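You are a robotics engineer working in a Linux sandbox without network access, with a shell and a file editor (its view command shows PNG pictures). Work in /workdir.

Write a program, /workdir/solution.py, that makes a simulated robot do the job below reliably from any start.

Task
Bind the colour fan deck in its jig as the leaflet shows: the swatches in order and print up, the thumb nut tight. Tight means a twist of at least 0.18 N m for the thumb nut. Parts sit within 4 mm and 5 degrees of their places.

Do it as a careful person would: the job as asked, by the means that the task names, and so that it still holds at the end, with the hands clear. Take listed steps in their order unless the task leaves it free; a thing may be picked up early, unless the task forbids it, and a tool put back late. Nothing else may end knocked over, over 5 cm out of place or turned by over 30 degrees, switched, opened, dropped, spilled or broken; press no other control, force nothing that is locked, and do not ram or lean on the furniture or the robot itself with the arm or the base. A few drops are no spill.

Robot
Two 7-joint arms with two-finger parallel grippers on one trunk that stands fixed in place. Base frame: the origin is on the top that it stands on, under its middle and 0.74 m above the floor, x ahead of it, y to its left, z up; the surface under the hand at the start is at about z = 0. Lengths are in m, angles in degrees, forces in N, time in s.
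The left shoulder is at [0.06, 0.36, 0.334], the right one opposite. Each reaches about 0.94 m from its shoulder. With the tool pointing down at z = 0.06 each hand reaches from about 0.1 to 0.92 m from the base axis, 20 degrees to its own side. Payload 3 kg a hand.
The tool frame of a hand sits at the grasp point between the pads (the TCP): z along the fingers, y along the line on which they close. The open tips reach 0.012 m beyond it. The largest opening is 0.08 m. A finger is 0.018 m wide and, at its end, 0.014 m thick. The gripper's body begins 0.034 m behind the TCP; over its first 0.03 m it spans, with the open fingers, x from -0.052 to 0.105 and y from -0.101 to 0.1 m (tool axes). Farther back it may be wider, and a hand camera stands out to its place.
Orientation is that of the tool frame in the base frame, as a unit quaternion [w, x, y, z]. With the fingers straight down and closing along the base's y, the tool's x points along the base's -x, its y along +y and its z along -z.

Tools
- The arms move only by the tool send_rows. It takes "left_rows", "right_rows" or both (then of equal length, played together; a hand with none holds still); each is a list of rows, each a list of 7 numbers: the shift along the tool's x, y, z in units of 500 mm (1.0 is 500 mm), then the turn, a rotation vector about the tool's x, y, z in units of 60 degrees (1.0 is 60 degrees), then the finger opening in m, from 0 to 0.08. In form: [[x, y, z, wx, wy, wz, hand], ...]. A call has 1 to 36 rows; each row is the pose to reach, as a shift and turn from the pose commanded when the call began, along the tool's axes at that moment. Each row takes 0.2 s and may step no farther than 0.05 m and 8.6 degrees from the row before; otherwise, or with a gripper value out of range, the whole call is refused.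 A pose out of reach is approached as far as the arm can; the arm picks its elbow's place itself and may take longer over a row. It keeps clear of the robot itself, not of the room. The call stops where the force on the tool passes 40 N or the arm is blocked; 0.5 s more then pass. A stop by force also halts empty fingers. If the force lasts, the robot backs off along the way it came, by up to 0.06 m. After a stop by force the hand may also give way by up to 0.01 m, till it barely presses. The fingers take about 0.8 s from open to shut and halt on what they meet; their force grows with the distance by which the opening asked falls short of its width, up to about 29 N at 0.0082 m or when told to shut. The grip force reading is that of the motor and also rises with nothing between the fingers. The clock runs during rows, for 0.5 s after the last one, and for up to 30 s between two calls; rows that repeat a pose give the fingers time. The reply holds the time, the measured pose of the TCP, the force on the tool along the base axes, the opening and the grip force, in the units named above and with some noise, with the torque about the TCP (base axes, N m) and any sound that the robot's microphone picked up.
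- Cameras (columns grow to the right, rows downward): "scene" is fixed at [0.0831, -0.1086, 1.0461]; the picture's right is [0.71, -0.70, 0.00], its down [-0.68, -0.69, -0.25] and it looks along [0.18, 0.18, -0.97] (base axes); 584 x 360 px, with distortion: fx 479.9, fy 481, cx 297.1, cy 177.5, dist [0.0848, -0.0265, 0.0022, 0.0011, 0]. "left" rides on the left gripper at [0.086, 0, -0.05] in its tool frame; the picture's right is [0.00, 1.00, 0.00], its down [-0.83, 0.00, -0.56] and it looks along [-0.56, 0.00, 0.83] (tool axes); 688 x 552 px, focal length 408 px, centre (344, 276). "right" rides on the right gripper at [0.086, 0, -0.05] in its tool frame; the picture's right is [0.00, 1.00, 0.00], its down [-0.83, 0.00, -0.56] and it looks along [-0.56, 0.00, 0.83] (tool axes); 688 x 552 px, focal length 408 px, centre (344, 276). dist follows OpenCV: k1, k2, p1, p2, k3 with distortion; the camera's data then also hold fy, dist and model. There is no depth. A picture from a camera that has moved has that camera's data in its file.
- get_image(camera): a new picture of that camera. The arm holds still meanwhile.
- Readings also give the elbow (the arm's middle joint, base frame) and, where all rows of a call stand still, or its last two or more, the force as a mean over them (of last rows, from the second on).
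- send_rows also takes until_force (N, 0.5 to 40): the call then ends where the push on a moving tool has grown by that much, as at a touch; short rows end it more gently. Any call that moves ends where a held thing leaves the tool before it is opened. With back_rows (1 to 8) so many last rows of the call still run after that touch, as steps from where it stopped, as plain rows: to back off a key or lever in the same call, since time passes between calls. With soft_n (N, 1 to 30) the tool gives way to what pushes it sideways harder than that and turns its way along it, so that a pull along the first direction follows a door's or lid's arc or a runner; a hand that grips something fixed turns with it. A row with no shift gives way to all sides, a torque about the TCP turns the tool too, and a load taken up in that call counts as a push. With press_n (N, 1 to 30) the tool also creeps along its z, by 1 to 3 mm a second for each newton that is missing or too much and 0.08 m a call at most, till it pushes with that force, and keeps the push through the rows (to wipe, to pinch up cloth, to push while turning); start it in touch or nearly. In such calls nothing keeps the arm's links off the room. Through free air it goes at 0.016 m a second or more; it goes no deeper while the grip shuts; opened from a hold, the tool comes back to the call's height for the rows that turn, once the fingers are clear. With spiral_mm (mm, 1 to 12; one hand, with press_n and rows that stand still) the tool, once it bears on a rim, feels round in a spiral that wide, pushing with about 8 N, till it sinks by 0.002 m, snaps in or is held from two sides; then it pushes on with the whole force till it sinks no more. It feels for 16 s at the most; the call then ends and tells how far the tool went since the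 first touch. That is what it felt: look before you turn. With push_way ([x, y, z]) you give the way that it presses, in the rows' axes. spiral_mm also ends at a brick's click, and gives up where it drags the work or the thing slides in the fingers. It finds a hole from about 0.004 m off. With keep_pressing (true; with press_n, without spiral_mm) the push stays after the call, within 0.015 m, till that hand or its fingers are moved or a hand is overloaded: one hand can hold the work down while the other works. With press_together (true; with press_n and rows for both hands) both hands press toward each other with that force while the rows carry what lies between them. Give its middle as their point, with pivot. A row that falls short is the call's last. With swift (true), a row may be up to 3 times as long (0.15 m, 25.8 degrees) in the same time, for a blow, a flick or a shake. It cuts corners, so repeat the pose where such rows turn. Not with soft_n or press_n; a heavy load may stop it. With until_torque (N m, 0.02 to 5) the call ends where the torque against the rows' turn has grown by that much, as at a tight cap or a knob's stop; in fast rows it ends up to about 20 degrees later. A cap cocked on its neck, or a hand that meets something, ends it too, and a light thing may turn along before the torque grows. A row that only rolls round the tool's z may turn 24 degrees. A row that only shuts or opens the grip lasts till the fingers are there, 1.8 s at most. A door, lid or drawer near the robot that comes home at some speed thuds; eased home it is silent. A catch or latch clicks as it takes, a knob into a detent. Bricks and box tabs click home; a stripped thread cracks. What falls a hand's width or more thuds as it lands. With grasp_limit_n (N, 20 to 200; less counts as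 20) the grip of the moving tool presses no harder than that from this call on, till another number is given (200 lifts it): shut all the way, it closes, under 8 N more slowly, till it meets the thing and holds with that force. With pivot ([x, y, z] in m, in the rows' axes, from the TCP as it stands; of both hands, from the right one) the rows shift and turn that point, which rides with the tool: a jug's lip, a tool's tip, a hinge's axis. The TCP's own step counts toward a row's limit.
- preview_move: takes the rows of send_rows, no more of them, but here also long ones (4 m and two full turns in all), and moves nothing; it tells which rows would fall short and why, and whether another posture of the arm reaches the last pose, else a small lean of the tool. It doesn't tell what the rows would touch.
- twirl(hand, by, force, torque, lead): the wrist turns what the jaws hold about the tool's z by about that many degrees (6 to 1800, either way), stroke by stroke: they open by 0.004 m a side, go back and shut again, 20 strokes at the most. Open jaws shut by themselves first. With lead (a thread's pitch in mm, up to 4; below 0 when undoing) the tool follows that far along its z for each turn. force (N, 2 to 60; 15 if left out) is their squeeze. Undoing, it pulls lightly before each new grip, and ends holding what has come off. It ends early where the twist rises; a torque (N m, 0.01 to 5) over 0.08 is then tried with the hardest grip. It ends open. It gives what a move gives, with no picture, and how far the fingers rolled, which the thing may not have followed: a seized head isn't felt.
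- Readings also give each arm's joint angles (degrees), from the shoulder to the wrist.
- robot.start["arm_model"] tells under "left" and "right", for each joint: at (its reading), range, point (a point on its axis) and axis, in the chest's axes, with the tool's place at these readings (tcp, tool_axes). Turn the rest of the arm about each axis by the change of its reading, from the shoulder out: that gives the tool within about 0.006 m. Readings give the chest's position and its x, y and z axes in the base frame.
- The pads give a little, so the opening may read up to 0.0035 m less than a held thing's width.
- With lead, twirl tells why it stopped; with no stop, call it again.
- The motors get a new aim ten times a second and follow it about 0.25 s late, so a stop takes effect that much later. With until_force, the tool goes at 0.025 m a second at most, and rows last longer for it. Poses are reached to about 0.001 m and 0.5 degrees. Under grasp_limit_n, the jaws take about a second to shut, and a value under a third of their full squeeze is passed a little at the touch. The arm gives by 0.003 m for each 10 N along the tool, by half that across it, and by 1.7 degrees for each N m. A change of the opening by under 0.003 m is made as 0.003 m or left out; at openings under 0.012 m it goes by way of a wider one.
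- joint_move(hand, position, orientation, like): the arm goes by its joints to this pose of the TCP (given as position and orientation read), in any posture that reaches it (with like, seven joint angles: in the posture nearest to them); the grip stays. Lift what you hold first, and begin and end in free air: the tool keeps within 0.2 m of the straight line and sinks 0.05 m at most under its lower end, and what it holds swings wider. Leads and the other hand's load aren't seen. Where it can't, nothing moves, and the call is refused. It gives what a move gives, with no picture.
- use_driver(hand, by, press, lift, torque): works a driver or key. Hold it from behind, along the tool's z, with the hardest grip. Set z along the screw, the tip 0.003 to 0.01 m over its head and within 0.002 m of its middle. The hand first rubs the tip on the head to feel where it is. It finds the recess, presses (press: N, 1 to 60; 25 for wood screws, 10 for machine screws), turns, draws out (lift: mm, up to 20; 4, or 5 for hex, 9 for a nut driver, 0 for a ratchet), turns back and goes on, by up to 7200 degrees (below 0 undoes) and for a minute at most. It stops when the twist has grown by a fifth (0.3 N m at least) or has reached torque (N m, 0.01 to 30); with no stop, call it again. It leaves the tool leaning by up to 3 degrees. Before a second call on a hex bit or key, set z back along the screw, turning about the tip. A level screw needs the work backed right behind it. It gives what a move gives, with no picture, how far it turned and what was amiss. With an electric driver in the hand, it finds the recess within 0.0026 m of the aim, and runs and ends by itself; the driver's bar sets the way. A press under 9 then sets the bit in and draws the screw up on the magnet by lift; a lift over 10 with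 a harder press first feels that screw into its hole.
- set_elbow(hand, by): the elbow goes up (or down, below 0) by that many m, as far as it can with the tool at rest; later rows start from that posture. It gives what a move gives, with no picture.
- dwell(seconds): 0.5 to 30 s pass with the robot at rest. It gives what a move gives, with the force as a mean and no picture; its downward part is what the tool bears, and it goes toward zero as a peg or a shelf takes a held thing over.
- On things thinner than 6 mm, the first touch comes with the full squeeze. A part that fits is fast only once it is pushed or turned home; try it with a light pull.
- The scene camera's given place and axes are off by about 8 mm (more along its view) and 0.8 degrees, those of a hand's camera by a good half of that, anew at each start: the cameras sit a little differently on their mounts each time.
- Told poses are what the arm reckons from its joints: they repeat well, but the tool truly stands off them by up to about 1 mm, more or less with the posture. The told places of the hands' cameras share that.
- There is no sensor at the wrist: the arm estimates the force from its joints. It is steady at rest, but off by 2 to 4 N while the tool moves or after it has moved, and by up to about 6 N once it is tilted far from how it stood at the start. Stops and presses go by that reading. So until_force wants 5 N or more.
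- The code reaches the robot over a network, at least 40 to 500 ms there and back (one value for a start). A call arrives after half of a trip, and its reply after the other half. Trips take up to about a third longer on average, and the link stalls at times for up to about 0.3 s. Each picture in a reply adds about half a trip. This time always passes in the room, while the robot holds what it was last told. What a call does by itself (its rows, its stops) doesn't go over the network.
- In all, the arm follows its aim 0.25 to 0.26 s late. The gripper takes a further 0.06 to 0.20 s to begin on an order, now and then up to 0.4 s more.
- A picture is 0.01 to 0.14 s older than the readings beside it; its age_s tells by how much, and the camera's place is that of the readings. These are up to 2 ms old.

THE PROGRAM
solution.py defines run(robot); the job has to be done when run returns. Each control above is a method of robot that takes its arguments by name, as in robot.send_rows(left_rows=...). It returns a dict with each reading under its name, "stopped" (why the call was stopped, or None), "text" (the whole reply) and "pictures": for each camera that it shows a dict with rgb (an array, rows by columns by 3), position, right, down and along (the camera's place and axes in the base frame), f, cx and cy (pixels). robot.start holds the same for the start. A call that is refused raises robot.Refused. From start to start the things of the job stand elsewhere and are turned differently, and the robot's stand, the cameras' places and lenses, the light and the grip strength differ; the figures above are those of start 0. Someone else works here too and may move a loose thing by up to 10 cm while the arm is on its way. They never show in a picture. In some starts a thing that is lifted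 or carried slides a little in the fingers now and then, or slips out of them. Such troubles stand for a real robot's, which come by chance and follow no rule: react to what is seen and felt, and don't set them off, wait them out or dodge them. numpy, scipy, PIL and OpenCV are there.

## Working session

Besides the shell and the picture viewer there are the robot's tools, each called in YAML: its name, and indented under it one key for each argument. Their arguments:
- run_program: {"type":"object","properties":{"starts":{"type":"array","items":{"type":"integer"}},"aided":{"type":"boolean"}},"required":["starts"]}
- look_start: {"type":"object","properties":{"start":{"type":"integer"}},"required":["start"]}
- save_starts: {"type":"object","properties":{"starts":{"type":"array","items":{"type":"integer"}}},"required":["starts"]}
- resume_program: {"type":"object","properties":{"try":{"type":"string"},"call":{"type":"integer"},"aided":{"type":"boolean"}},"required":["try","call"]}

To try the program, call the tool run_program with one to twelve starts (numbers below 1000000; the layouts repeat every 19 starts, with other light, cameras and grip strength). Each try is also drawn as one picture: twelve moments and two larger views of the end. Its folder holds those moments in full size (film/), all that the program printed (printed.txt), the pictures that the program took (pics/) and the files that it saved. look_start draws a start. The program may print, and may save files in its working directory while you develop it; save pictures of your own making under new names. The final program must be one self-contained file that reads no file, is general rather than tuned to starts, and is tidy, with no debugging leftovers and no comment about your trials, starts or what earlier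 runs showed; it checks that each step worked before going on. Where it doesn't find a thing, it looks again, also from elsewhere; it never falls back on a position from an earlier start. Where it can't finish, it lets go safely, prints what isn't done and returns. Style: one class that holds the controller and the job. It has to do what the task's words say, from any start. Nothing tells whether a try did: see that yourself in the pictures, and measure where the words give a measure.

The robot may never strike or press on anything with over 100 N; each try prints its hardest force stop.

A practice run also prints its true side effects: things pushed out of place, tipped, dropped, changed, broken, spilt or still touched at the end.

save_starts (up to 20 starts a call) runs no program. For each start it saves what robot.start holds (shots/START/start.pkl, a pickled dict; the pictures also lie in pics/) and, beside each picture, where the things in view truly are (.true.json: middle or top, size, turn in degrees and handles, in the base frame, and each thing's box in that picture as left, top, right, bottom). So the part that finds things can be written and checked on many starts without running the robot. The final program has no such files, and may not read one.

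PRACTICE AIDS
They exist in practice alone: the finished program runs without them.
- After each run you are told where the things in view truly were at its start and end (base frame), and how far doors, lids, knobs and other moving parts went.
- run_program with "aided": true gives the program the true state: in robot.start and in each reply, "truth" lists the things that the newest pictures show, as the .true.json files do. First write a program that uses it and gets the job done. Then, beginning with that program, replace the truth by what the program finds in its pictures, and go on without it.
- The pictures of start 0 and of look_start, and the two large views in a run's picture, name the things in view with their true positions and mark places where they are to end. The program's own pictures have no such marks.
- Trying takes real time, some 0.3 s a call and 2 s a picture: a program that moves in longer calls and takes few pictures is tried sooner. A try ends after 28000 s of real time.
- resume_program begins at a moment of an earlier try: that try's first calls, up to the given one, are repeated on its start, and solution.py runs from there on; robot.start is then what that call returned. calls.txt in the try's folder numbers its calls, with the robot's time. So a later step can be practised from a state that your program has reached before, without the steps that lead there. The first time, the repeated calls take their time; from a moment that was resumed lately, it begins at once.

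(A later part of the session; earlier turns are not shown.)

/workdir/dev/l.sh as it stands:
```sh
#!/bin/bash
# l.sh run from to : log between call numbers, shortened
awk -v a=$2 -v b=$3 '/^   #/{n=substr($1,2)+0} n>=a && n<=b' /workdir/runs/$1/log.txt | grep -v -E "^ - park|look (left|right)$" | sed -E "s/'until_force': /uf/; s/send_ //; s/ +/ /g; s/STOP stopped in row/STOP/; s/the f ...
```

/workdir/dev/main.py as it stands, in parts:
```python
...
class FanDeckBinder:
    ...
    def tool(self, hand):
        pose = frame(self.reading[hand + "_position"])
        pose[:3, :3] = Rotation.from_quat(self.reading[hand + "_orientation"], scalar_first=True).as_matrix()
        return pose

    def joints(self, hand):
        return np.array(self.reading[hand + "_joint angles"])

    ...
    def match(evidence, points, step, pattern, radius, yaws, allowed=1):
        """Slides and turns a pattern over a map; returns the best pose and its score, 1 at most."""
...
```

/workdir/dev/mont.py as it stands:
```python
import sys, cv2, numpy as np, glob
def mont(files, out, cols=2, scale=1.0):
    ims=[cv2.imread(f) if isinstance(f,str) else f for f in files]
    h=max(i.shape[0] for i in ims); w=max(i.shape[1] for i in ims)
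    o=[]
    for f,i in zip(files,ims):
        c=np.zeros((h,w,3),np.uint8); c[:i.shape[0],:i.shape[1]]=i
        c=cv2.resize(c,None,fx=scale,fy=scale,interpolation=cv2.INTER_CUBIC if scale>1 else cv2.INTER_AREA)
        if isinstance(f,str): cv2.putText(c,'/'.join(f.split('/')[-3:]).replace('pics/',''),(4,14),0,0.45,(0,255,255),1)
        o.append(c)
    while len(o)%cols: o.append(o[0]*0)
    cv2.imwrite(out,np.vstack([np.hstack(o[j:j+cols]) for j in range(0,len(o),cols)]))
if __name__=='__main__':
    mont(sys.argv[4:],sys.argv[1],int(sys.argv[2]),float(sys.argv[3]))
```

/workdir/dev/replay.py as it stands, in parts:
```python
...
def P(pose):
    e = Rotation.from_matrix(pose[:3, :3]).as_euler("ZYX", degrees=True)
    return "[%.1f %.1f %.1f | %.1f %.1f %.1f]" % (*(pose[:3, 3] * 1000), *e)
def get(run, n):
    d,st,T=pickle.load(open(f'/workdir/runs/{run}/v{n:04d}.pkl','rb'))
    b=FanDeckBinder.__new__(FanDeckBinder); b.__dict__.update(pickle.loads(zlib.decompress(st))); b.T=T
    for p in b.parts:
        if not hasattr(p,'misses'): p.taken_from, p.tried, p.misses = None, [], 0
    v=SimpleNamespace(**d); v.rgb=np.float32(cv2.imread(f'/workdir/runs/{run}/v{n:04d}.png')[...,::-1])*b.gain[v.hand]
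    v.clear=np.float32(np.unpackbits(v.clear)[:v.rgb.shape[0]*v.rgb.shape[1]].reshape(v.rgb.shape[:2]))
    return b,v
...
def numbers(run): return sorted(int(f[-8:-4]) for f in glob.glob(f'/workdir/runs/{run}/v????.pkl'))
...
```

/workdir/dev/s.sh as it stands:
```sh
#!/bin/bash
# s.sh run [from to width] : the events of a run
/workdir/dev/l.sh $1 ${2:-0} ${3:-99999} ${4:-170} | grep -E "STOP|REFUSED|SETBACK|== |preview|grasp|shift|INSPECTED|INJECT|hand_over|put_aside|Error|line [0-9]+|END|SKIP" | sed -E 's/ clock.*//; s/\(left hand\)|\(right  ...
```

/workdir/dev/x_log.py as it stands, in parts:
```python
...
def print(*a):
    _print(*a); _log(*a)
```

```bash
cd /workdir/dev; ./s.sh 032_start20 | cut -c1-200 | tail -90
```

```text
 INSPECTED thumb nut False view 911
 INSPECTED thumb nut False view 917
 INSPECTED thumb nut False view 923
SETBACK in survey the right arm does not reach
 INSPECTED thumb nut False view 941
 INSPECTED thumb nut False view 947
 INSPECTED thumb nut False view 979
 INSPECTED thumb nut False view 985
 INSPECTED thumb nut False view 991
SETBACK in survey the right arm does not reach
 INSPECTED thumb nut False view 1009
 INSPECTED thumb nut False view 1015
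 INSPECTED thumb nut False view 1047
 INSPECTED thumb nut False view 1053
 INSPECTED thumb nut False view 1059
SETBACK in survey the right arm does not reach
 INSPECTED thumb nut False view 1080
 INSPECTED thumb nut False view 1089
 INSPECTED thumb nut False view 1121
 INSPECTED thumb nut False view 1127
 INSPECTED thumb nut False view 1133
SETBACK in survey the right arm does not reach
 INSPECTED thumb nut False view 1151
 INSPECTED thumb nut False view 1157
 INSPECTED thumb nut False view 1189
 INSPECTED thumb nut False view 1195
 INSPECTED thumb nut False view 1201
SETBACK in survey the right arm does not reach
 INSPECTED thumb nut False view 1219
 INSPECTED thumb nut False view 1225
 INSPECTED thumb nut False view 1258
 INSPECTED thumb nut False view 1264
 INSPECTED thumb nut False view 1270
SETBACK in survey the right arm does not reach
 INSPECTED thumb nut False view 1288
 INSPECTED thumb nut False view 1294
 INSPECTED thumb nut False view 1326
 INSPECTED thumb nut False view 1332
 INSPECTED thumb nut False view 1338
SETBACK in survey the right arm does not reach
 INSPECTED thumb nut False view 1356
 INSPECTED thumb nut False view 1362
 INSPECTED thumb nut False view 1395
 INSPECTED thumb nut False view 1401
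 INSPECTED thumb nut False view 1407
SETBACK in survey the right arm does not reach
 INSPECTED thumb nut False view 1425
 INSPECTED thumb nut False view 1431
 INSPECTED thumb nut False view 1463
 INSPECTED thumb nut False view 1469
 INSPECTED thumb nut False view 1475
SETBACK in survey the right arm does not reach
 INSPECTED thumb nut False view 1493
 INSPECTED thumb nut False view 1499
 INSPECTED thumb nut False view 1532
 INSPECTED thumb nut False view 1538
 INSPECTED thumb nut False view 1544
SETBACK in survey the right arm does not reach
 INSPECTED thumb nut False view 1562
 INSPECTED thumb nut False view 1568
 INSPECTED thumb nut False view 1600
 INSPECTED thumb nut False view 1606
 INSPECTED thumb nut False view 1612
SETBACK in survey the right arm does not reach
 INSPECTED thumb nut False view 1630
 INSPECTED thumb nut False view 1636
 INSPECTED thumb nut False view 1668
 INSPECTED thumb nut False view 1674
 INSPECTED thumb nut False view 1680
SETBACK in survey the right arm does not reach
 INSPECTED thumb nut False view 1698
 INSPECTED thumb nut False view 1704
 INSPECTED thumb nut False view 1736
 INSPECTED thumb nut False view 1742
 INSPECTED thumb nut False view 1748
SETBACK in survey the right arm does not reach
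 INSPECTED thumb nut False view 1766
 INSPECTED thumb nut False view 1772
 INSPECTED thumb nut False view 1804
 INSPECTED thumb nut False view 1810
 INSPECTED thumb nut False view 1816
SETBACK in survey the right arm does not reach
 INSPECTED thumb nut False view 1834
 INSPECTED thumb nut False view 1840
 INSPECTED thumb nut False view 1872
 INSPECTED thumb nut False view 1878
 INSPECTED thumb nut False view 1884
SETBACK in survey the right arm does not reach
SETBACK in install the thumb nut could not be fitted
END calls 1892
```

```bash
cd /workdir/dev; ./s.sh 032_start20 0 870 | cut -c1-170
```

```text
== install back cover call 69
 INSPECTED back cover [91.6 -73.8 4.5 | -30.2 0.0 -0.0] view 75
 grasp ('left', '[0.0 0.0 50.0 | -0.0 0.0 180.0]', 'crowd 0.0', 'direct')
 #78 preview left hand would fall short: row 2 (row 2: the arm would meet the robot's body; short by 0.107 m and 0.0 degrees; another posture of the arm reaches the last 
 grasp ('left', '[0.0 0.0 51.7 | -30.0 20.0 180.0]', 'crowd 0.0', 'direct')
 #100 177s l {uf9} at [ 242.3 -134. 83.2] F [-1.3, -0.9, 2.3] STOP 15 : FORCE
 #106 190s l {uf9} at [ 243.9 -136.1 79.3] F [-3.1, -1.0, 2.2] STOP 16 : FORCE
SETBACK in lower the back cover sits askew in the fingers
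 - put_aside left call 109
 #116 208s l {uf6} at [328.1 -16.9 75.2] F [-1.8, -1.9, 2.4] STOP 5 : FORCE
 INSPECTED back cover [343.8 -25.4 17.9 | 11.1 0.0 -0.0] view 127
 grasp ('left', '[0.0 0.0 50.0 | 180.0 0.0 180.0]', 'crowd 0.0', 'direct')
== install purple call 155
 grasp ('left', '[42.0 0.0 5.0 | 180.0 0.0 180.0]', 'crowd 0.0', 'direct')
== install blue call 180
 grasp ('left', '[60.0 0.0 5.0 | -0.0 0.0 180.0]', 'crowd 0.0', 'REGRASP')
 - put_aside left call 194
 INSPECTED blue [326.0 57.9 18.3 | 0.7 0.0 -0.0] view 212
 INSPECTED purple [237.7 -130.3 26.6 | -0.1 -0.3 -1.1] view 221
 grasp ('left', '[42.0 0.0 5.0 | 180.0 0.0 180.0]', 'crowd 0.0', 'direct')
== install teal call 246
 grasp ('right', '[42.0 0.0 6.0 | 180.0 -10.0 180.0]', 'crowd 0.0', 'direct')
== install green call 275
 grasp ('left', '[42.0 0.0 5.0 | 180.0 0.0 180.0]', 'crowd 0.0', 'direct')
== install yellow call 303
 grasp ('left', '[42.0 0.0 5.0 | 180.0 0.0 180.0]', 'crowd 0.0', 'direct')
== install orange call 328
 grasp ('left', '[42.0 0.0 5.0 | 180.0 0.0 180.0]', 'crowd 0.0', 'direct')
== install red call 353
 grasp ('left', '[34.0 0.0 5.0 | 180.0 0.0 180.0]', 'crowd 0.0', 'direct')
SETBACK in lower the red sits askew in the fingers
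 - put_aside left call 374
 INSPECTED red [329.4 -322.6 18.2 | -1.0 0.0 0.0] view 395
 INSPECTED orange [238.1 -130.9 47.3 | -0.1 0.5 2.2] view 404
 grasp ('left', '[42.0 0.0 5.0 | 180.0 0.0 180.0]', 'crowd 0.0', 'direct')
== install pink call 429
 grasp ('left', '[42.0 0.0 5.0 | 180.0 0.0 180.0]', 'crowd 0.0', 'direct')
== install front cover call 454
 grasp ('left', '[42.0 0.0 5.0 | 180.0 0.0 180.0]', 'crowd 0.0', 'direct')
== install spacer collar call 479
 INSPECTED spacer collar [114.1 -23.5 9.2 | -0.0 0.1 -0.7] view 488
 grasp ('left', '[0.0 0.0 4.5 | 15.0 0.0 180.0]', 'crowd 0.0', 'direct')
== install thumb nut call 516
 INSPECTED thumb nut [483.1 -400.8 13.5 | 0.0 -1.9 -0.3] view 525
 grasp ('right', '[0.0 0.0 0.5 | -150.0 0.0 -180.0]', 'crowd 0.0', 'direct')
 #550 854s r {uf6} at [ 237.5 -129.8 88.2] F [0.2, -1.5, 0.4] STOP 2 : FORCE
 #551 858s twirl r {'by': 1080, 'force': 20, 'torque': 0.3, 'lead': 1.25} at [ 237.2 -130.1 88.1] F [-0.7, -1.5, -0.6] STOP the arm has no room for the str
 #554 915s twirl r {'by': 1080, 'force': 20, 'torque': 0.3, 'lead': 1.25} at [ 237. -127.7 86.3] F [-1.1, -2.6, -2.1] STOP the arm has no room for the stro
 #563 1043s twirl r {'by': 1080, 'force': 20, 'torque': 0.3, 'lead': 1.25} at [ 237.5 -127.9 85.8] F [0.3, -2.5, -0.9] STOP the arm has no room for the str
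 #572 1168s twirl r {'by': 1080, 'force': 20, 'torque': 0.3, 'lead': 1.25} at [ 236.1 -129.6 85. ] F [-0.2, -1.6, -2.1] STOP the arm has no room for the st
 #575 1189s twirl r {'by': 1080, 'force': 20, 'torque': 0.3, 'lead': 1.25} at [ 234.9 -128.7 84.6] F [0.0, -1.9, -1.3] STOP the arm has no room for the str
 #578 1233s twirl r {'by': 1080, 'force': 20, 'torque': 0.3, 'lead': 1.25} at [ 234.1 -129.6 84.6] F [-1.8, -1.9, -2.2] STOP the arm has no room for the st
 #581 1254s twirl r {'by': 1080, 'force': 20, 'torque': 0.3, 'lead': 1.25} at [ 236.1 -128.9 85.4] F [-0.9, -2.6, -2.1] STOP the arm has no room for the st
 #584 1282s twirl r {'by': 1080, 'force': 20, 'torque': 0.3, 'lead': 1.25} at [ 237.7 -127.7 84.4] F [-1.1, -3.3, -1.2] STOP the arm has no room for the st
SETBACK in tighten the thumb nut does not get tight
 INSPECTED thumb nut False view 600
 INSPECTED thumb nut False view 606
 INSPECTED thumb nut False view 639
 INSPECTED thumb nut False view 645
 INSPECTED thumb nut False view 651
SETBACK in survey the right arm does not reach
 INSPECTED thumb nut False view 669
 INSPECTED thumb nut False view 675
 INSPECTED thumb nut False view 707
 INSPECTED thumb nut False view 713
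 INSPECTED thumb nut False view 719
SETBACK in survey the right arm does not reach
 INSPECTED thumb nut False view 737
 INSPECTED thumb nut False view 743
 INSPECTED thumb nut False view 775
 INSPECTED thumb nut False view 781
 INSPECTED thumb nut False view 787
SETBACK in survey the right arm does not reach
 INSPECTED thumb nut False view 805
 INSPECTED thumb nut False view 811
 INSPECTED thumb nut False view 843
 INSPECTED thumb nut False view 849
 INSPECTED thumb nut False view 855
SETBACK in survey the right arm does not reach
```

```bash
cd /workdir/dev; ./l.sh 032_start20 536 596 330 | sed -E "s/\{'by.*1.25\}//"
```

```text
 #536 838s r at [ 482.4 -400.8 33.7] F [-0.6, -1.5, -1.6] op 0.0254 g 30 
 #537 840s r at [ 482. -401. 113.2] F [-0.8, -2.9, -2.3] op 0.0254 g 30 
 - bring_over right call 537
 #538 842s joint r at [ 418.1 -238.3 141.4] F [-0.3, -1.8, -1.1] op 0.0254 g 30 
 #539 845s joint r at [ 249.6 -119.7 112.5] F [0.9, -0.9, -1.2] op 0.0254 g 30 
 #540 846s r at [ 236.8 -130. 112.3] F [0.7, -0.4, -0.6] op 0.0254 g 30 
 #542 847s r at [ 236.9 -129.9 112.3] F [0.6, -0.4, -0.6] op 0.0254 g 30 
 - lower right call 542
 fit thumb nut v[543] [237.3 -130.0 111.7 | -20.2 0.4 0.4] share 0.94 moved 0.5 mm 0.7 deg T [0.2 0.1 0.2]
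 in hand [-0.2 0.1 0.7 | -149.9 -1.2 -179.3]
 fit jig v[543] [285.0 -130.0 0.0 | -0.0 -0.0 -0.0] share 0.82 moved 0.3 mm 0.0 deg 
 fit jig v[543] [285.0 -130.0 0.0 | 0.0 -0.0 -0.0] share 0.83 moved 0.4 mm 0.1 deg 
 #544 848s r at [ 237.2 -129.9 98.4] F [-0.1, -1.8, -1.4] op 0.0254 g 30 
 fit thumb nut v[545] [237.4 -129.9 97.8 | -20.2 0.2 0.2] share 1.00 moved 0.0 mm 0.3 deg T [-0.6 0.2 0.3]
 in hand [-0.1 0.1 0.7 | -149.9 -1.4 -179.0]
 fit jig v[545] [284.8 -129.9 -0.0 | -0.0 -0.0 -0.0] share 0.86 moved 0.2 mm 0.0 deg 
 fit jig v[545] [284.8 -129.9 -0.0 | -0.0 -0.0 -0.0] share 0.86 moved 0.2 mm 0.0 deg 
 #546 850s r at [ 237.1 -130. 95.8] F [-0.3, -2.1, -1.4] op 0.0254 g 30 
 #547 852s r {uf10} at [ 237.3 -129.8 88.4] F [0.0, 0.0, -1.5] op 0.0244 g 30 
 #548 853s r {uf9} at [ 237.3 -129.9 88.4] F [-0.3, 0.4, -2.0] op 0.0244 g 30 
 fit thumb nut v[549] [236.2 -130.0 87.8 | -20.2 -0.9 0.2] share 1.00 moved 1.2 mm 1.3 deg T [-0.7 -0. 0.3]
 in hand [1.1 0.2 0.8 | -149.9 -0.1 -179.1]
 - tighten right call 549
 #550 854s r {uf6} at [ 237.5 -129.8 88.2] F [0.2, -1.5, 0.4] op 0.0244 g 30 STOP 2 (right hand): FORCE
 #551 858s twirl r  at [ 237.2 -130.1 88.1] F [-0.7, -1.5, -0.6] op 0.0248 g 18 STOP the arm has no room for the strokes 
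 TEXT fingers rolled: 30.0 / strokes: 1 / stopped: the arm has no room for the strokes [0.06, -0.29, 0.07]
 fit thumb nut v[552] [235.7 -129.7 87.8 | 0.0 -0.2 -0.1] share 0.96 moved 0.5 mm 0.2 deg T [-1.3 0.3 0.3]
 #553 860s r at [ 235.7 -129.3 88. ] F [-0.2, -0.9, 0.1] op 0.0251 g 2 
 #554 915s twirl r  at [ 237. -127.7 86.3] F [-1.1, -2.6, -2.1] op 0.0264 g 18 STOP the arm has no room for the strokes 
 TEXT fingers rolled: 181.0 / strokes: 6 / stopped: the arm has no room for the strokes [0.34, -0.12, -0.04]
 fit thumb nut v[555] [237.2 -127.9 87.6 | 0.0 -0.0 -0.1] share 0.98 moved 1.5 mm 0.1 deg T [-0.8 1.1 1.1]
 #556 918s r at [ 237.1 -128.2 88.3] F [-4.2, -1.6, -0.3] op 0.0261 g 28 
 #557 980s twirl r  at [ 237. -128. 86.5] F [-1.6, -1.2, -0.1] op 0.0409 g 0 
 TEXT fingers rolled: 162.0 / strokes: 7 [0.12, -0.26, 0.06]
 fit thumb nut v[558] [237.1 -128.2 87.1 | 0.0 -0.0 -0.0] share 0.95 moved 1.0 mm 0.0 deg T [-0.9 1.8 1.6]
 #559 981s r at [ 238.9 -127. 87.1] F [-1.5, -2.1, -1.9] op 0.0409 g 0 
 #560 983s r at [ 238.8 -127. 87.1] F [-1.5, -2.2, -1.8] op 0.0409 g 0 
 #561 984s r at [ 238.8 -127. 87.1] F [-1.5, -2.2, -1.8] op 0.0409 g 0 
 #562 986s r at [ 238. -127.2 87.2] F [-0.7, -1.6, -1.4] op 0.0409 g 0 
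 #563 1043s twirl r  at [ 237.5 -127.9 85.8] F [0.3, -2.5, -0.9] op 0.0264 g 17 STOP the arm has no room for the strokes 
 TEXT fingers rolled: 221.0 / strokes: 7 / stopped: the arm has no room for the strokes [0.18, -0.14, 0.02]
 fit thumb nut v[564] [237.3 -127.9 86.1 | 0.0 -0.0 -0.2] share 0.98 moved 0.7 mm 0.2 deg T [-0.7 1.1 0.6]
 #565 1045s r at [ 238.2 -126.8 85.4] F [-4.7, -3.6, -0.6] op 0.0267 g 1 
 #566 1046s r at [ 238.5 -126.8 86.3] F [-4.0, -2.6, -1.5] op 0.0267 g 2 
 #567 1048s r at [ 238.5 -126.8 86.3] F [-3.9, -2.8, -1.4] op 0.0267 g 1 
 #568 1049s r at [ 238.3 -126.5 86.4] F [-2.1, -2.4, -1.8] op 0.0267 g 2 
 #569 1115s twirl r  at [ 237. -128.5 85.6] F [-1.4, -2.0, -1.1] op 0.0409 g 0 
 TEXT fingers rolled: 341.0 / strokes: 7 [0.07, -0.24, -0.02]
 fit thumb nut v[570] [235.4 -128.5 85.0 | 0.0 -0.1 -0.1] share 0.95 moved 1.5 mm 0.1 deg T [-1.6 0.5 0.5]
 #571 1117s r at [ 235.6 -128.8 85.5] F [-0.9, -1.5, -0.8] op 0.0409 g 0 
 #572 1168s twirl r  at [ 236.1 -129.6 85. ] F [-0.2, -1.6, -2.1] op 0.0264 g 17 STOP the arm has no room for the strokes 
 TEXT fingers rolled: 112.0 / strokes: 6 / stopped: the arm has no room for the strokes [0.11, -0.16, -0.04]
 fit thumb nut v[573] [235.8 -129.3 84.5 | 0.0 -0.1 -0.1] share 1.00 moved 0.6 mm 0.2 deg T [-1.2 0.7 1. ]
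 #574 1170s r at [ 235.1 -129. 85. ] F [0.1, -0.7, -2.3] op 0.0271 g 2 
 #575 1189s twirl r  at [ 234.9 -128.7 84.6] F [0.0, -1.9, -1.3] op 0.0257 g 18 STOP the arm has no room for the strokes 
 TEXT fingers rolled: 41.0 / strokes: 2 / stopped: the arm has no room for the strokes [0.26, -0.12, 0.02]
 fit thumb nut v[576] [235.5 -128.9 84.6 | 0.0 -0.0 -0.0] share 1.00 moved 0.7 mm 0.0 deg T [-1.5 1.1 1.1]
 #577 1191s r at [ 235. -128.7 85.5] F [-0.5, -1.8, -1.4] op 0.0261 g 2 
 #578 1233s twirl r  at [ 234.1 -129.6 84.6] F [-1.8, -1.9, -2.2] op 0.0264 g 18 STOP the arm has no room for the strokes 
 TEXT fingers rolled: 42.0 / strokes: 5 / stopped: the arm has no room for the strokes [0.2, -0.27, -0.01]
 fit thumb nut v[579] [235.0 -129.9 84.9 | 0.0 0.0 0.0] share 1.00 moved 0.9 mm 0.0 deg T [-2. 1.1 1.4]
 #580 1236s r at [ 235.2 -130.1 86. ] F [-0.5, -1.3, -0.5] op 0.0261 g 28 
 #581 1254s twirl r  at [ 236.1 -128.9 85.4] F [-0.9, -2.6, -2.1] op 0.0248 g 18 STOP the arm has no room for the strokes 
 TEXT fingers rolled: 41.0 / strokes: 2 / stopped: the arm has no room for the strokes [0.26, -0.08, 0.03]
 fit thumb nut v[582] [236.3 -129.0 84.3 | 0.0 -0.0 -0.1] share 0.96 moved 0.7 mm 0.1 deg T [-1.7 1. 0.8]
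 #583 1256s r at [ 237.1 -129.2 85.3] F [-0.9, -2.7, -2.0] op 0.0251 g 2 
 #584 1282s twirl r  at [ 237.7 -127.7 84.4] F [-1.1, -3.3, -1.2] op 0.0257 g 18 STOP the arm has no room for the strokes 
 TEXT fingers rolled: 81.0 / strokes: 3 / stopped: the arm has no room for the strokes [0.34, -0.14, -0.02]
 fit thumb nut v[585] [237.2 -127.4 84.1 | 0.0 -0.1 -0.2] share 0.86 moved 1.0 mm 0.2 deg T [-0.8 0.6 0.6]
 #586 1284s r at [ 236.8 -127.6 85.2] F [-1.2, -2.1, -1.2] op 0.0257 g 30 
SETBACK in tighten the thumb nut does not get tight
Trying again: the thumb nut does not get tight.
 #587 1285s r at [ 238.3 -126.2 105.4] F [-2.8, -1.9, -1.6] op 0.0244 g 26 
 - search thumb nut call 587
 #588 1286s r at [ 249.5 -116.2 107.2] F [-5.7, -1.5, 0.5] op 0.0244 g 26 
 #589 1288s joint r at [ 565.8 -286. 462.3] F [-0.4, -2.9, -0.2] op 0.0261 g 0 
 #590 1291s joint r at [ 362.4 -470.3 835.1] F [-3.8, -2.4, -0.4] op 0.0261 g 0 
 #591 1293s joint l at [515.9 144. 592.8] F [-2.1, -2.1, 1.9] op 0.0310 g 0 
 #592 1296s joint l at [ 242.4 -132.1 302.2] F [-1.7, -0.3, 2.3] op 0.0310 g 0 
 #593 1298s l at [ 242.3 -132.3 302. ] F [-1.9, -1.7, 1.9] op 0.0799 g 0 
 - inspect thumb nut call 594
 #595 1300s joint l at [341.7 -91.6 169.8] F [-2.4, -1.3, 2.3] op 0.0799 g 0 
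 #596 1302s l at [341.6 -91.8 170.1] F [-2.7, -1.2, 2.2] op 0.0799 g 0 
```

```bash
cd /workdir/dev; ls ../runs/032_start20 | grep -v -E "^v[0-9]" ; ls ../runs/032_start20 | grep -E "^v05[4-9].*png" | tr '\n' ' '; cat replay.py
```

```text
calls.txt
film
film.png
log.txt
pics
printed.txt
solution.py
state0069.bin
state0155.bin
state0180.bin
state0246.bin
state0275.bin
state0303.bin
state0328.bin
state0353.bin
state0429.bin
state0454.bin
state0479.bin
state0516.bin
v0543.png v0545.png v0549.png v0552.png v0555.png v0558.png v0564.png v0570.png v0573.png v0576.png v0579.png v0582.png v0585.png v0594.png v0597.png import sys, zlib, pickle, glob; sys.path.insert(0,'/workdir/dev')
import numpy as np, cv2
import main; from main import *
from mont import mont
np.set_printoptions(suppress=True, linewidth=200, precision=3)
def P(pose):
    e = Rotation.from_matrix(pose[:3, :3]).as_euler("ZYX", degrees=True)
    return "[%.1f %.1f %.1f | %.1f %.1f %.1f]" % (*(pose[:3, 3] * 1000), *e)
def get(run, n):
    d,st,T=pickle.load(open(f'/workdir/runs/{run}/v{n:04d}.pkl','rb'))
    b=FanDeckBinder.__new__(FanDeckBinder); b.__dict__.update(pickle.loads(zlib.decompress(st))); b.T=T
    for p in b.parts:
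        if not hasattr(p,'misses'): p.taken_from, p.tried, p.misses = None, [], 0
    v=SimpleNamespace(**d); v.rgb=np.float32(cv2.imread(f'/workdir/runs/{run}/v{n:04d}.png')[...,::-1])*b.gain[v.hand]
    v.clear=np.float32(np.unpackbits(v.clear)[:v.rgb.shape[0]*v.rgb.shape[1]].reshape(v.rgb.shape[:2]))
    return b,v
def views(run, *ns): return [get(run,n)[1] for n in ns]
def numbers(run): return sorted(int(f[-8:-4]) for f in glob.glob(f'/workdir/runs/{run}/v????.pkl'))
def state(run,n):
    b=FanDeckBinder.__new__(FanDeckBinder); b.__dict__.update(pickle.loads(zlib.decompress(open(f'/workdir/runs/{run}/state{n:04d}.bin','rb').read()))); return b
def draw(b,v,items,scale=2,reach=3,crop=None):
    im=cv2.resize(np.uint8(np.clip(v.rgb,0,255))[...,::-1],None,fx=scale,fy=scale,interpolation=cv2.INTER_CUBIC).copy(); allp=[]
    for thing,pose in items:
        pts=b.outline(thing.shape,(inv(pose)@b.camera(v))[:3,3])[0]
        px=(b.project(v,carry(pose,pts))+.5)*scale-.5; allp.append(px)
        for p in px: cv2.circle(im,tuple(np.int32(p*8)),8,(0,255,0),-1,cv2.LINE_AA,3)
        e=b.find_edges(thing,pose,v,b.visible(thing,pose,v),reach)
        if e is not None:
            for p in (e.pixels+.5)*scale-.5: cv2.circle(im,tuple(np.int32(p*8)),8,(0,0,255),-1,cv2.LINE_AA,3)
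    if crop:
        c=np.concatenate(allp).mean(0).astype(int); im=cv2.copyMakeBorder(im,crop,crop,crop,crop,0)[c[1]:c[1]+2*crop,c[0]:c[0]+2*crop]
    return im
```

```bash
cd /workdir/dev; python3 - <<'E'
from replay import *
import re,glob,os
for d in sorted(glob.glob('/workdir/runs/0[23]*')):
    run=os.path.basename(d)
    if not os.path.exists(d+'/log.txt'): continue
    L=open(d+'/log.txt').read().split('\n')
    ns=set(numbers(run))
    k=0
    for i,l in enumerate(L):
        m=re.match(r'\s+#(\d+) \d+s twirl (\w)',l)
        if m and int(m[1])+1 in ns:
            k+=1
            if k>3 and run!='032_start20': continue
            try: b,v=get(run,int(m[1])+1)
            except Exception as e: continue
            print(run,m[1],m[2],b.joints(v.hand).round(),P(b.tool(v.hand)),L[i+1].strip()[5:50], 'noroom' if 'no room' in l else '')
print(b.arm['right']['range'].T)
E
```

```text
023_start17 450 r [ 25.  -1.  21. 170.   2.  11. -16.] [287.0 -129.5 84.3 | -120.3 0.3 -180.0] fingers rolled: 1080.0 / strokes: 7 [-0.08, - 
023_start17 453 r [ 20.  -0.  25. 169.  -2.  12.  98.] [286.3 -130.0 82.4 | 129.6 0.7 -179.7] fingers rolled: 1010.0 / strokes: 7 [-0.31, - 
023_start17 457 r [ 20.   0.  24. 169.  -4.  11. -78.] [286.7 -129.0 80.4 | -53.1 -0.6 -179.9] fingers rolled: 73.0 / strokes: 3 / stopped:  
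028_start9 1055 l [ 23.  30.  40. 128. -38.  33. -89.] [285.8 -129.4 84.9 | -0.8 -1.3 179.8] fingers rolled: 1080.0 / strokes: 7 [-0.32, 0 
028_start9 1058 l [   6.   43.   57.  125.  -57.   44. -189.] [285.9 -129.3 81.1 | -111.8 0.3 -179.6] fingers rolled: 1010.0 / strokes: 7 [-0.19, 0 
028_start9 1062 l [ 32.  28.  31. 128. -28.  31. -36.] [287.0 -129.1 80.7 | 59.4 -0.4 -180.0] fingers rolled: 92.0 / strokes: 3 / stopped:  
032_start20 551 r [103.  -9. -62. 173. -40.  16. 101.] [237.2 -130.1 88.1 | 159.8 1.4 -179.1] fingers rolled: 30.0 / strokes: 1 / stopped:  noroom
032_start20 554 r [ 96.  -7. -53. 174. -31.  12. 120.] [237.0 -127.7 86.3 | 134.1 0.2 179.4] fingers rolled: 181.0 / strokes: 6 / stopped: noroom
032_start20 557 r [ 89.  -6. -44. 174. -23.  12. 120.] [237.0 -128.0 86.5 | 128.7 0.5 -179.5] fingers rolled: 162.0 / strokes: 7 [0.12, -0. 
032_start20 563 r [ 80.  -6. -32. 174. -16.  12. 120.] [237.5 -127.9 85.8 | 123.7 0.6 -179.1] fingers rolled: 221.0 / strokes: 7 / stopped: noroom
032_start20 569 r [ 92.  -6. -47. 174. -23.  12. 104.] [237.0 -128.5 85.6 | 144.4 -0.1 -179.5] fingers rolled: 341.0 / strokes: 7 [0.07, -0. 
032_start20 572 r [ 97.  -7. -54. 174. -31.  12. 113.] [236.1 -129.6 85.0 | 140.8 0.5 180.0] fingers rolled: 112.0 / strokes: 6 / stopped: noroom
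032_start20 575 r [ 97.  -7. -54. 174. -30.  12. 119.] [234.9 -128.7 84.6 | 134.6 0.4 179.8] fingers rolled: 41.0 / strokes: 2 / stopped:  noroom
032_start20 578 r [ 99.  -7. -56. 174. -32.  12. 103.] [234.1 -129.6 84.6 | 150.8 0.2 179.9] fingers rolled: 42.0 / strokes: 5 / stopped:  noroom
032_start20 581 r [102.  -8. -60. 174. -32.  12. 120.] [236.1 -128.9 85.4 | 134.5 -0.2 179.8] fingers rolled: 41.0 / strokes: 2 / stopped:  noroom
032_start20 584 r [ 99.  -6. -55. 174. -28.  11. 120.] [237.7 -127.7 84.4 | 131.3 -0.1 179.8] fingers rolled: 81.0 / strokes: 3 / stopped:  noroom
032_start21 804 r [ 73.  57.   0.  67.   1.  56. 103.] [286.8 369.8 84.8 | 149.3 -0.6 179.8] fingers rolled: 971.0 / strokes: 6 [0.03, -0. 
032_start21 807 r [71. 58.  2. 65. -2. 57. 95.] [286.2 370.4 82.1 | 158.4 -0.1 -179.8] fingers rolled: 890.0 / strokes: 6 [-0.12, -0 
032_start21 810 r [ 65.  58.  12.  66. -12.  57.  32.] [287.1 370.1 82.0 | -133.8 0.0 179.6] fingers rolled: 325.0 / strokes: 5 / stopped: 
032_start23 416 r [ 44.   8.  10. 156.  -3.  15.  97.] [287.2 -30.2 85.5 | 140.2 -0.6 179.1] fingers rolled: 940.0 / strokes: 6 [0.32, -0. 
032_start23 419 r [ 46.   8.   8. 156.  -6.  16. 100.] [287.5 -29.8 82.0 | 140.0 0.2 179.5] fingers rolled: 900.0 / strokes: 6 [-0.08, 0. 
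032_start23 423 r [ 27.  10.  26. 155. -15.  17.  -4.] [286.8 -28.7 80.4 | -108.6 -0.4 -179.9] fingers rolled: 323.0 / strokes: 5 / stopped: 
032_start24 448 l [ 22.  31.  40. 128. -39.  33. -93.] [286.6 -129.1 83.5 | -5.5 -1.3 179.6] fingers rolled: 1080.0 / strokes: 7 [0.09, -0 
032_start24 451 l [   6.   44.   58.  125.  -58.   45. -193.] [286.4 -129.0 81.4 | -116.5 0.6 -179.4] fingers rolled: 1010.0 / strokes: 7 [0.11, -0 
032_start24 455 l [ 32.  28.  31. 128. -27.  31. -35.] [286.1 -130.7 81.6 | 60.6 0.1 -179.8] fingers rolled: 73.0 / strokes: 3 / stopped:  
032_start27 446 r [104.  18. -32. 143.  26.  24. 118.] [237.1 69.2 85.0 | 110.1 -0.8 -179.5] fingers rolled: 990.0 / strokes: 7 [0.26, -0. 
032_start27 449 r [102.  18. -31. 143.  26.  24. 119.] [237.7 69.8 82.4 | 109.7 -0.6 -179.4] fingers rolled: 900.0 / strokes: 6 [0.19, 0.0 
032_start27 453 r [ 64.  16.   3. 144.  -3.  21. -13.] [237.7 70.9 80.7 | -97.2 -0.1 -179.8] fingers rolled: 286.0 / strokes: 4 / stopped: 
032_start33 442 r [ 49.   8.   6. 156.  -2.  16. 108.] [286.9 -29.8 85.3 | 129.6 -0.3 179.4] fingers rolled: 970.0 / strokes: 6 [0.07, -0. 
032_start33 445 r [ 46.   8.   8. 156.  -4.  15.  99.] [287.3 -30.8 82.7 | 139.0 -0.3 179.0] fingers rolled: 890.0 / strokes: 6 [-0.17, -0 
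032_start33 449 r [ 24.  10.  28. 155. -17.  17. -26.] [286.5 -29.5 80.9 | -86.5 -0.2 -179.9] fingers rolled: 278.0 / strokes: 4 / stopped: 
032_start34 603 r [ 98.  15. -35. 147.  26.  21. 120.] [289.6 20.2 88.3 | 99.4 -1.2 180.0] fingers rolled: 990.0 / strokes: 7 [-0.19, -0 
032_start34 606 r [103.  17. -39. 146.  30.  22. 118.] [288.7 20.9 82.4 | 98.8 -0.2 -179.9] fingers rolled: 900.0 / strokes: 6 [0.07, 0.2 
032_start34 610 r [ 61.  13.  -2. 147.   2.  20. -12.] [289.0 21.7 80.3 | -110.4 -0.6 179.7] fingers rolled: 240.0 / strokes: 3 [-0.29, -0 
[[-164.  -99. -164.    6. -164.  -33. -209.]
 [ 164.   99.  164.  174.  164.  179.  119.]]
```

```bash
cd /workdir/dev; grep -n "install thumb" ../runs/032_start26/log.txt ../runs/032_start21/log.txt; n=$(grep "install thumb" ../runs/032_start26/log.txt | head -1 | awk '{print $6}'); ./s.sh 032_start26 $n $((n+70)) 230; echo; n=$(grep "install thumb" ../runs/032_start21/log.txt | head -1 | awk '{print $6}'); ./s.sh 032_start21 $n 99999 230 | head -70
```

```text
../runs/032_start26/log.txt:840:== install thumb nut call 379 clock 673.2 real 627 cpu 79
../runs/032_start21/log.txt:1032:== install thumb nut call 523 clock 814.5 real 733 cpu 94
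== install thumb nut call 379
 INSPECTED thumb nut [157.3 -260.8 13.7 | 0.0 -0.4 -0.9] view 389
 grasp ('left', '[0.0 0.0 1.5 | 45.0 10.0 180.0]', 'crowd 0.0', 'direct')
 #394 preview left hand would fall short: row 2 (row 2: the arm would meet the robot's body; short by 0.084 m and 0.0 degrees; no clear posture reaches the last pose from here; it does with the tool turned by [-15.0, 0.0, 2.0] deg
 grasp ('left', '[0.0 0.0 1.5 | 75.0 10.0 180.0]', 'crowd 0.0', 'direct')
 #398 preview left hand would fall short: row 2 (row 2: the arm would meet the robot's body; short by 0.086 m and 0.0 degrees; no clear posture reaches the last pose from here; it does with the tool turned by [-14.0, 4.0, 0.0] deg
 grasp ('left', '[0.0 0.0 1.5 | 15.0 10.0 180.0]', 'crowd 0.0', 'direct')
 #402 preview left hand would fall short: row 2 (row 2: the arm would meet the robot's body; short by 0.086 m and 0.0 degrees; no clear posture reaches the last pose from here; it does with the tool turned by [-13.0, 8.0, 2.0] deg
 grasp ('left', '[0.0 0.0 1.5 | 45.0 10.0 180.0]', 'crowd 0.0', 'direct')
 #406 preview left hand would fall short: row 2 (row 2: the arm would meet the robot's body; short by 0.084 m and 0.0 degrees; no clear posture reaches the last pose from here; it does with the tool turned by [-15.0, 0.0, 2.0] deg
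 grasp ('left', '[0.0 0.0 1.5 | 75.0 10.0 180.0]', 'crowd 0.0', 'direct')
 #410 preview left hand would fall short: row 2 (row 2: the arm would meet the robot's body; short by 0.086 m and 0.0 degrees; no clear posture reaches the last pose from here; it does with the tool turned by [-14.0, 4.0, 0.0] deg
 grasp ('left', '[0.0 0.0 1.5 | 15.0 10.0 180.0]', 'crowd 0.0', 'direct')
 #414 preview left hand would fall short: row 2 (row 2: the arm would meet the robot's body; short by 0.086 m and 0.0 degrees; no clear posture reaches the last pose from here; it does with the tool turned by [-13.0, 8.0, 2.0] deg
 grasp ('left', '[0.0 0.0 1.5 | 45.0 10.0 180.0]', 'crowd 0.0', 'direct')
 #418 preview left hand would fall short: row 2 (row 2: the arm would meet the robot's body; short by 0.084 m and 0.0 degrees; no clear posture reaches the last pose from here; it does with the tool turned by [-15.0, 0.0, 2.0] deg
 grasp ('left', '[0.0 0.0 1.5 | 75.0 10.0 180.0]', 'crowd 0.0', 'direct')
 #422 preview left hand would fall short: row 2 (row 2: the arm would meet the robot's body; short by 0.086 m and 0.0 degrees; no clear posture reaches the last pose from here; it does with the tool turned by [-14.0, 4.0, 0.0] deg
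 shift [55. 95. 0.] of [157.3 -260.8 13.7 | 0.0 -0.4 -0.9]
 #426 preview left hand would fall short: row 2 (row 2: the arm would meet the robot's body; short by 0.069 m and 0.0 degrees; no clear posture reaches the last pose from here; it does with the tool turned by [7.0, 13.0, -4.0] deg
 #430 preview left hand would fall short: row 2 (row 2: the arm would meet the robot's body; short by 0.068 m and 0.0 degrees; no clear posture reaches the last pose from here; it does with the tool turned by [-13.0, -7.0, 4.0] de
 #434 preview left hand would fall short: row 2 (row 2: the arm would meet the robot's body; short by 0.087 m and 0.0 degrees; no clear posture reaches the last pose from here; it does with the tool turned by [0.0, 14.0, -4.0] deg
 #438 preview left hand would fall short: row 2 (row 2: the arm would meet the robot's body; short by 0.087 m and 0.0 degrees; no clear posture reaches the last pose from here; it does with the tool turned by [-14.0, 0.0, 4.0] deg
SETBACK in drag no arm gets at the thumb nut

== install thumb nut call 523
 #523 joint_move REFUSED it found no way there; nothing moved {'position': [0.374, 0.329, 0.835], 'like': [-19.054, -25.823, 15.556, 68.344, -0.177, 112.559, 16.344]}
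 #524 joint_move REFUSED it found no way there; nothing moved {'position': [0.374, 0.329, 0.835], 'like': [-19.054, -25.823, 15.556, 68.344, -0.177, 112.559, 16.344]}
 #524 joint_move REFUSED it found no way there; nothing moved {'position': [0.475, 0.349, 0.651], 'like': [-10.573, -26.355, 9.345, 100.653, 1.233, 93.012, 8.811]}
 #525 joint_move REFUSED it found no way there; nothing moved {'position': [0.475, 0.349, 0.651], 'like': [-10.573, -26.305, 9.345, 100.603, 1.233, 93.062, 8.811]}
 #525 joint_move REFUSED it found no way there; nothing moved {'position': [0.475, 0.349, 0.651], 'like': [-10.573, -26.305, 9.345, 100.603, 1.233, 93.062, 8.811]}
 #526 joint_move REFUSED it found no way there; nothing moved {'position': [0.475, 0.349, 0.651], 'like': [-10.573, -26.305, 9.345, 100.603, 1.233, 93.062, 8.811]}
 #526 joint_move REFUSED it found no way there; nothing moved {'position': [0.521, 0.366, 0.597], 'like': [-42.808, -20.588, 34.759, 97.711, 4.949, 94.93, 11.997]}
 #529 joint_move REFUSED it found no way there; nothing moved {'position': [0.25, 0.251, 0.94], 'like': [-22.287, -26.178, 13.054, 43.774, 21.367, 121.073, 27.868]}
 #529 joint_move REFUSED it found no way there; nothing moved {'position': [-0.056, 0.036, 0.863], 'like': [35.793, -35.682, 25.609, 68.046, 35.817, 108.7, 31.367]}
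 #531 joint_move REFUSED it found no way there; nothing moved {'position': [0.53, 0.493, 0.521], 'like': [-31.998, -1.759, 11.499, 90.826, 10.11, 105.933, -10.245]}
 #531 joint_move REFUSED it found no way there; nothing moved {'position': [0.491, 0.48, 0.534], 'like': [-31.175, -24.411, 4.329, 117.606, 25.914, 82.076, 0.135]}
 #533 joint_move REFUSED it found no way there; nothing moved {'position': [0.385, 0.221, 0.93], 'like': [-20.437, -26.378, 24.354, 62.024, 5.117, 92.623, 2.718]}
 #533 joint_move REFUSED it found no way there; nothing moved {'position': [0.033, -0.038, 0.807], 'like': [37.823, -35.954, 29.781, 83.619, 16.765, 90.676, -5.105]}
 #535 joint_move REFUSED it found no way there; nothing moved {'position': [0.376, 0.251, 0.839], 'like': [-22.237, -25.528, 22.704, 65.874, 8.167, 111.623, 6.718]}
 #535 joint_move REFUSED it found no way there; nothing moved {'position': [0.016, -0.004, 0.922], 'like': [72.836, -22.61, 7.218, 64.728, 22.733, 92.042, -19.891]}
 #536 joint_move REFUSED it found no way there; nothing moved {'position': [0.295, 0.566, 0.335], 'like': [-31.763, -16.934, 2.755, 136.622, -17.381, 99.106, 18.432]}
 #536 joint_move REFUSED it found no way there; nothing moved {'position': [0.584, 0.415, 0.536], 'like': [-25.412, -10.275, 12.861, 102.308, 16.333, 81.642, 20.234]}
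 #537 joint_move REFUSED it found no way there; nothing moved {'position': [0.438, 0.623, 0.695], 'like': [-31.699, -19.248, -8.151, 91.098, 15.003, 90.484, 14.483]}
 #537 joint_move REFUSED it found no way there; nothing moved {'position': [0.475, 0.351, 0.652], 'like': [-9.423, -26.255, 8.295, 100.553, 0.933, 93.062, 9.261]}
 #538 joint_move REFUSED it found no way there; nothing moved {'position': [0.475, 0.351, 0.652], 'like': [-9.423, -26.255, 8.295, 100.553, 0.933, 93.062, 9.261]}
 #538 joint_move REFUSED it found no way there; nothing moved {'position': [0.417, 0.461, 0.393], 'like': [-25.47, -14.818, 4.521, 123.508, 8.812, 99.631, 13.245]}
 #539 joint_move REFUSED it found no way there; nothing moved {'position': [0.384, 0.368, 0.32], 'like': [-42.263, -15.125, 29.039, 134.376, 19.293, 99.926, -12.365]}
 #539 joint_move REFUSED it found no way there; nothing moved {'position': [0.475, 0.351, 0.652], 'like': [-9.423, -26.255, 8.295, 100.553, 0.933, 93.062, 9.261]}
 #540 joint_move REFUSED it found no way there; nothing moved {'position': [0.475, 0.351, 0.652], 'like': [-9.423, -26.255, 8.295, 100.553, 0.933, 93.062, 9.261]}
 #540 joint_move REFUSED it found no way there; nothing moved {'position': [0.521, 0.557, 0.55], 'like': [-31.825, -17.53, 4.759, 109.077, 10.012, 76.257, 31.873]}
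 #541 joint_move REFUSED it found no way there; nothing moved {'position': [0.343, 0.558, 0.592], 'like': [-36.101, -39.673, -2.709, 119.418, 7.519, 91.0, 19.039]}
 #541 joint_move REFUSED it found no way there; nothing moved {'position': [0.475, 0.351, 0.652], 'like': [-9.423, -26.255, 8.295, 100.553, 0.933, 93.062, 9.261]}
 #542 joint_move REFUSED it found no way there; nothing moved {'position': [0.475, 0.351, 0.652], 'like': [-9.423, -26.255, 8.295, 100.553, 0.933, 93.062, 9.261]}
 #543 joint_move REFUSED it found no way there; nothing moved {'position': [0.358, 0.323, 0.714], 'like': [-21.587, -26.828, 5.554, 87.674, 28.367, 126.373, 26.668]}
 #544 joint_move REFUSED it found no way there; nothing moved {'position': [0.527, 0.235, 0.571], 'like': [-31.814, -18.747, 32.686, 101.31, 24.332, 91.585, -1.878]}
 #544 joint_move REFUSED it found no way there; nothing moved {'position': [0.56, 0.375, 0.66], 'like': [-32.157, -14.018, 19.402, 89.0, 20.862, 90.939, 19.801]}
 #546 joint_move REFUSED it found no way there; nothing moved {'position': [0.268, 0.364, 0.808], 'like': [-22.437, -32.028, 6.204, 70.524, 8.367, 131.373, 27.068]}
 #546 joint_move REFUSED it found no way there; nothing moved {'position': [0.298, 0.578, 0.631], 'like': [-28.5, -21.299, -4.923, 93.717, -11.487, 126.557, 26.965]}
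 #547 joint_move REFUSED it found no way there; nothing moved {'position': [0.6, 0.507, 0.66], 'like': [-25.652, -15.284, 9.548, 99.045, -0.878, 62.046, 27.845]}
 #547 joint_move REFUSED it found no way there; nothing moved {'position': [0.345, 0.666, 0.598], 'like': [-32.596, -18.818, -10.382, 98.2, -4.62, 103.559, 22.46]}
 #548 joint_move REFUSED it found no way there; nothing moved {'position': [0.472, 0.673, 0.575], 'like': [-42.574, -19.451, 0.116, 111.269, 17.544, 67.445, 11.893]}
 #548 joint_move REFUSED it found no way there; nothing moved {'position': [0.167, -0.013, 0.882], 'like': [69.368, -27.618, -4.436, 80.596, 23.817, 81.604, -4.268]}
 #549 joint_move REFUSED it found no way there; nothing moved {'position': [0.447, 0.383, 0.56], 'like': [-25.315, -28.043, 7.804, 113.816, 23.286, 98.171, 8.257]}
 #549 joint_move REFUSED it found no way there; nothing moved {'position': [0.423, 0.579, 0.496], 'like': [-31.717, -17.249, -6.181, 112.367, 14.358, 96.257, 0.075]}
 #550 joint_move REFUSED it found no way there; nothing moved {'position': [0.406, 0.44, 0.533], 'like': [-31.677, -26.812, 7.978, 114.362, 15.285, 106.2, 16.564]}
 #550 joint_move REFUSED it found no way there; nothing moved {'position': [0.374, 0.329, 0.835], 'like': [-19.054, -25.823, 15.556, 68.344, -0.177, 112.559, 16.344]}
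 #551 joint_move REFUSED it found no way there; nothing moved {'position': [0.374, 0.329, 0.835], 'like': [-19.054, -25.823, 15.556, 68.344, -0.177, 112.559, 16.344]}
 #551 joint_move REFUSED it found no way there; nothing moved {'position': [0.475, 0.351, 0.652], 'like': [-9.673, -26.155, 8.445, 100.453, 1.083, 93.262, 9.061]}
 #552 joint_move REFUSED it found no way there; nothing moved {'position': [0.475, 0.351, 0.652], 'like': [-9.673, -26.155, 8.445, 100.453, 1.083, 93.262, 9.061]}
 #552 joint_move REFUSED it found no way there; nothing moved {'position': [0.374, 0.329, 0.835], 'like': [-19.054, -25.823, 15.556, 68.344, -0.177, 112.559, 16.344]}
 #553 joint_move REFUSED it found no way there; nothing moved {'position': [0.374, 0.329, 0.835], 'like': [-19.054, -25.823, 15.556, 68.344, -0.177, 112.559, 16.344]}
 #553 joint_move REFUSED it found no way there; nothing moved {'position': [0.475, 0.351, 0.652], 'like': [-9.673, -26.155, 8.445, 100.453, 1.083, 93.262, 9.061]}
 #554 joint_move REFUSED it found no way there; nothing moved {'position': [0.475, 0.351, 0.652], 'like': [-9.673, -26.155, 8.445, 100.453, 1.083, 93.262, 9.061]}
 #554 joint_move REFUSED it found no way there; nothing moved {'position': [0.374, 0.329, 0.835], 'like': [-19.054, -25.823, 15.556, 68.344, -0.177, 112.559, 16.344]}
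 #555 joint_move REFUSED it found no way there; nothing moved {'position': [0.374, 0.329, 0.835], 'like': [-19.054, -25.823, 15.556, 68.344, -0.177, 112.559, 16.344]}
 #555 joint_move REFUSED it found no way there; nothing moved {'position': [0.382, 0.36, 0.835], 'like': [0.0, -25.0, 0.0, 70.0, 0.0, 110.0, 0.0]}
 #556 joint_move REFUSED it found no way there; nothing moved {'position': [0.382, 0.36, 0.835], 'like': [0.0, -25.0, 0.0, 70.0, 0.0, 110.0, 0.0]}
 #556 joint_move REFUSED it found no way there; nothing moved {'position': [0.374, 0.329, 0.835], 'like': [-19.054, -25.823, 15.556, 68.344, -0.177, 112.559, 16.344]}
 #557 joint_move REFUSED it found no way there; nothing moved {'position': [0.374, 0.329, 0.835], 'like': [-19.054, -25.823, 15.556, 68.344, -0.177, 112.559, 16.344]}
 #557 joint_move REFUSED it found no way there; nothing moved {'position': [0.374, 0.329, 0.835], 'like': [-19.054, -25.823, 15.556, 68.344, -0.177, 112.559, 16.344]}
 #558 joint_move REFUSED it found no way there; nothing moved {'position': [0.374, 0.329, 0.835], 'like': [-19.054, -25.823, 15.556, 68.344, -0.177, 112.559, 16.344]}
 #558 joint_move REFUSED it found no way there; nothing moved {'position': [0.382, 0.36, 0.835], 'like': [0.0, -25.0, 0.0, 70.0, 0.0, 110.0, 0.0]}
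 #559 joint_move REFUSED it found no way there; nothing moved {'position': [0.382, 0.36, 0.835], 'like': [0.0, -25.0, 0.0, 70.0, 0.0, 110.0, 0.0]}
 #559 joint_move REFUSED it found no way there; nothing moved {'position': [0.374, 0.329, 0.835], 'like': [-19.054, -25.823, 15.556, 68.344, -0.177, 112.559, 16.344]}
 #560 joint_move REFUSED it found no way there; nothing moved {'position': [0.374, 0.329, 0.835], 'like': [-19.054, -25.823, 15.556, 68.344, -0.177, 112.559, 16.344]}
 INSPECTED thumb nut [59.2 151.6 14.6 | -0.0 0.1 -0.2] view 585
 grasp ('right', '[0.0 0.0 0.5 | -75.0 0.0 180.0]', 'crowd 0.0', 'direct')
SETBACK in grip the thumb nut is no longer where it was
 #632 joint_move REFUSED it found no way there; nothing moved {'position': [0.355, 0.235, 0.835], 'like': [-53.912, -26.449, 44.799, 51.422, 4.853, 127.045, 39.744]}
 #632 joint_move REFUSED it found no way there; nothing moved {'position': [0.355, 0.235, 0.835], 'like': [-53.912, -26.449, 44.799, 51.422, 4.853, 127.045, 39.744]}
 #632 joint_move REFUSED it found no way there; nothing moved {'position': [0.355, 0.235, 0.835], 'like': [-53.912, -26.449, 44.799, 51.422, 4.853, 127.045, 39.744]}
 #632 joint_move REFUSED it found no way there; nothing moved {'position': [0.355, 0.235, 0.835], 'like': [-53.912, -26.449, 44.799, 51.422, 4.853, 127.045, 39.744]}
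 #632 joint_move REFUSED it found no way there; nothing moved {'position': [0.355, 0.235, 0.835], 'like': [-53.912, -26.449, 44.799, 51.422, 4.853, 127.045, 39.744]}
 INSPECTED thumb nut [19.2 205.1 14.1 | 0.0 -0.7 -0.9] view 639
```

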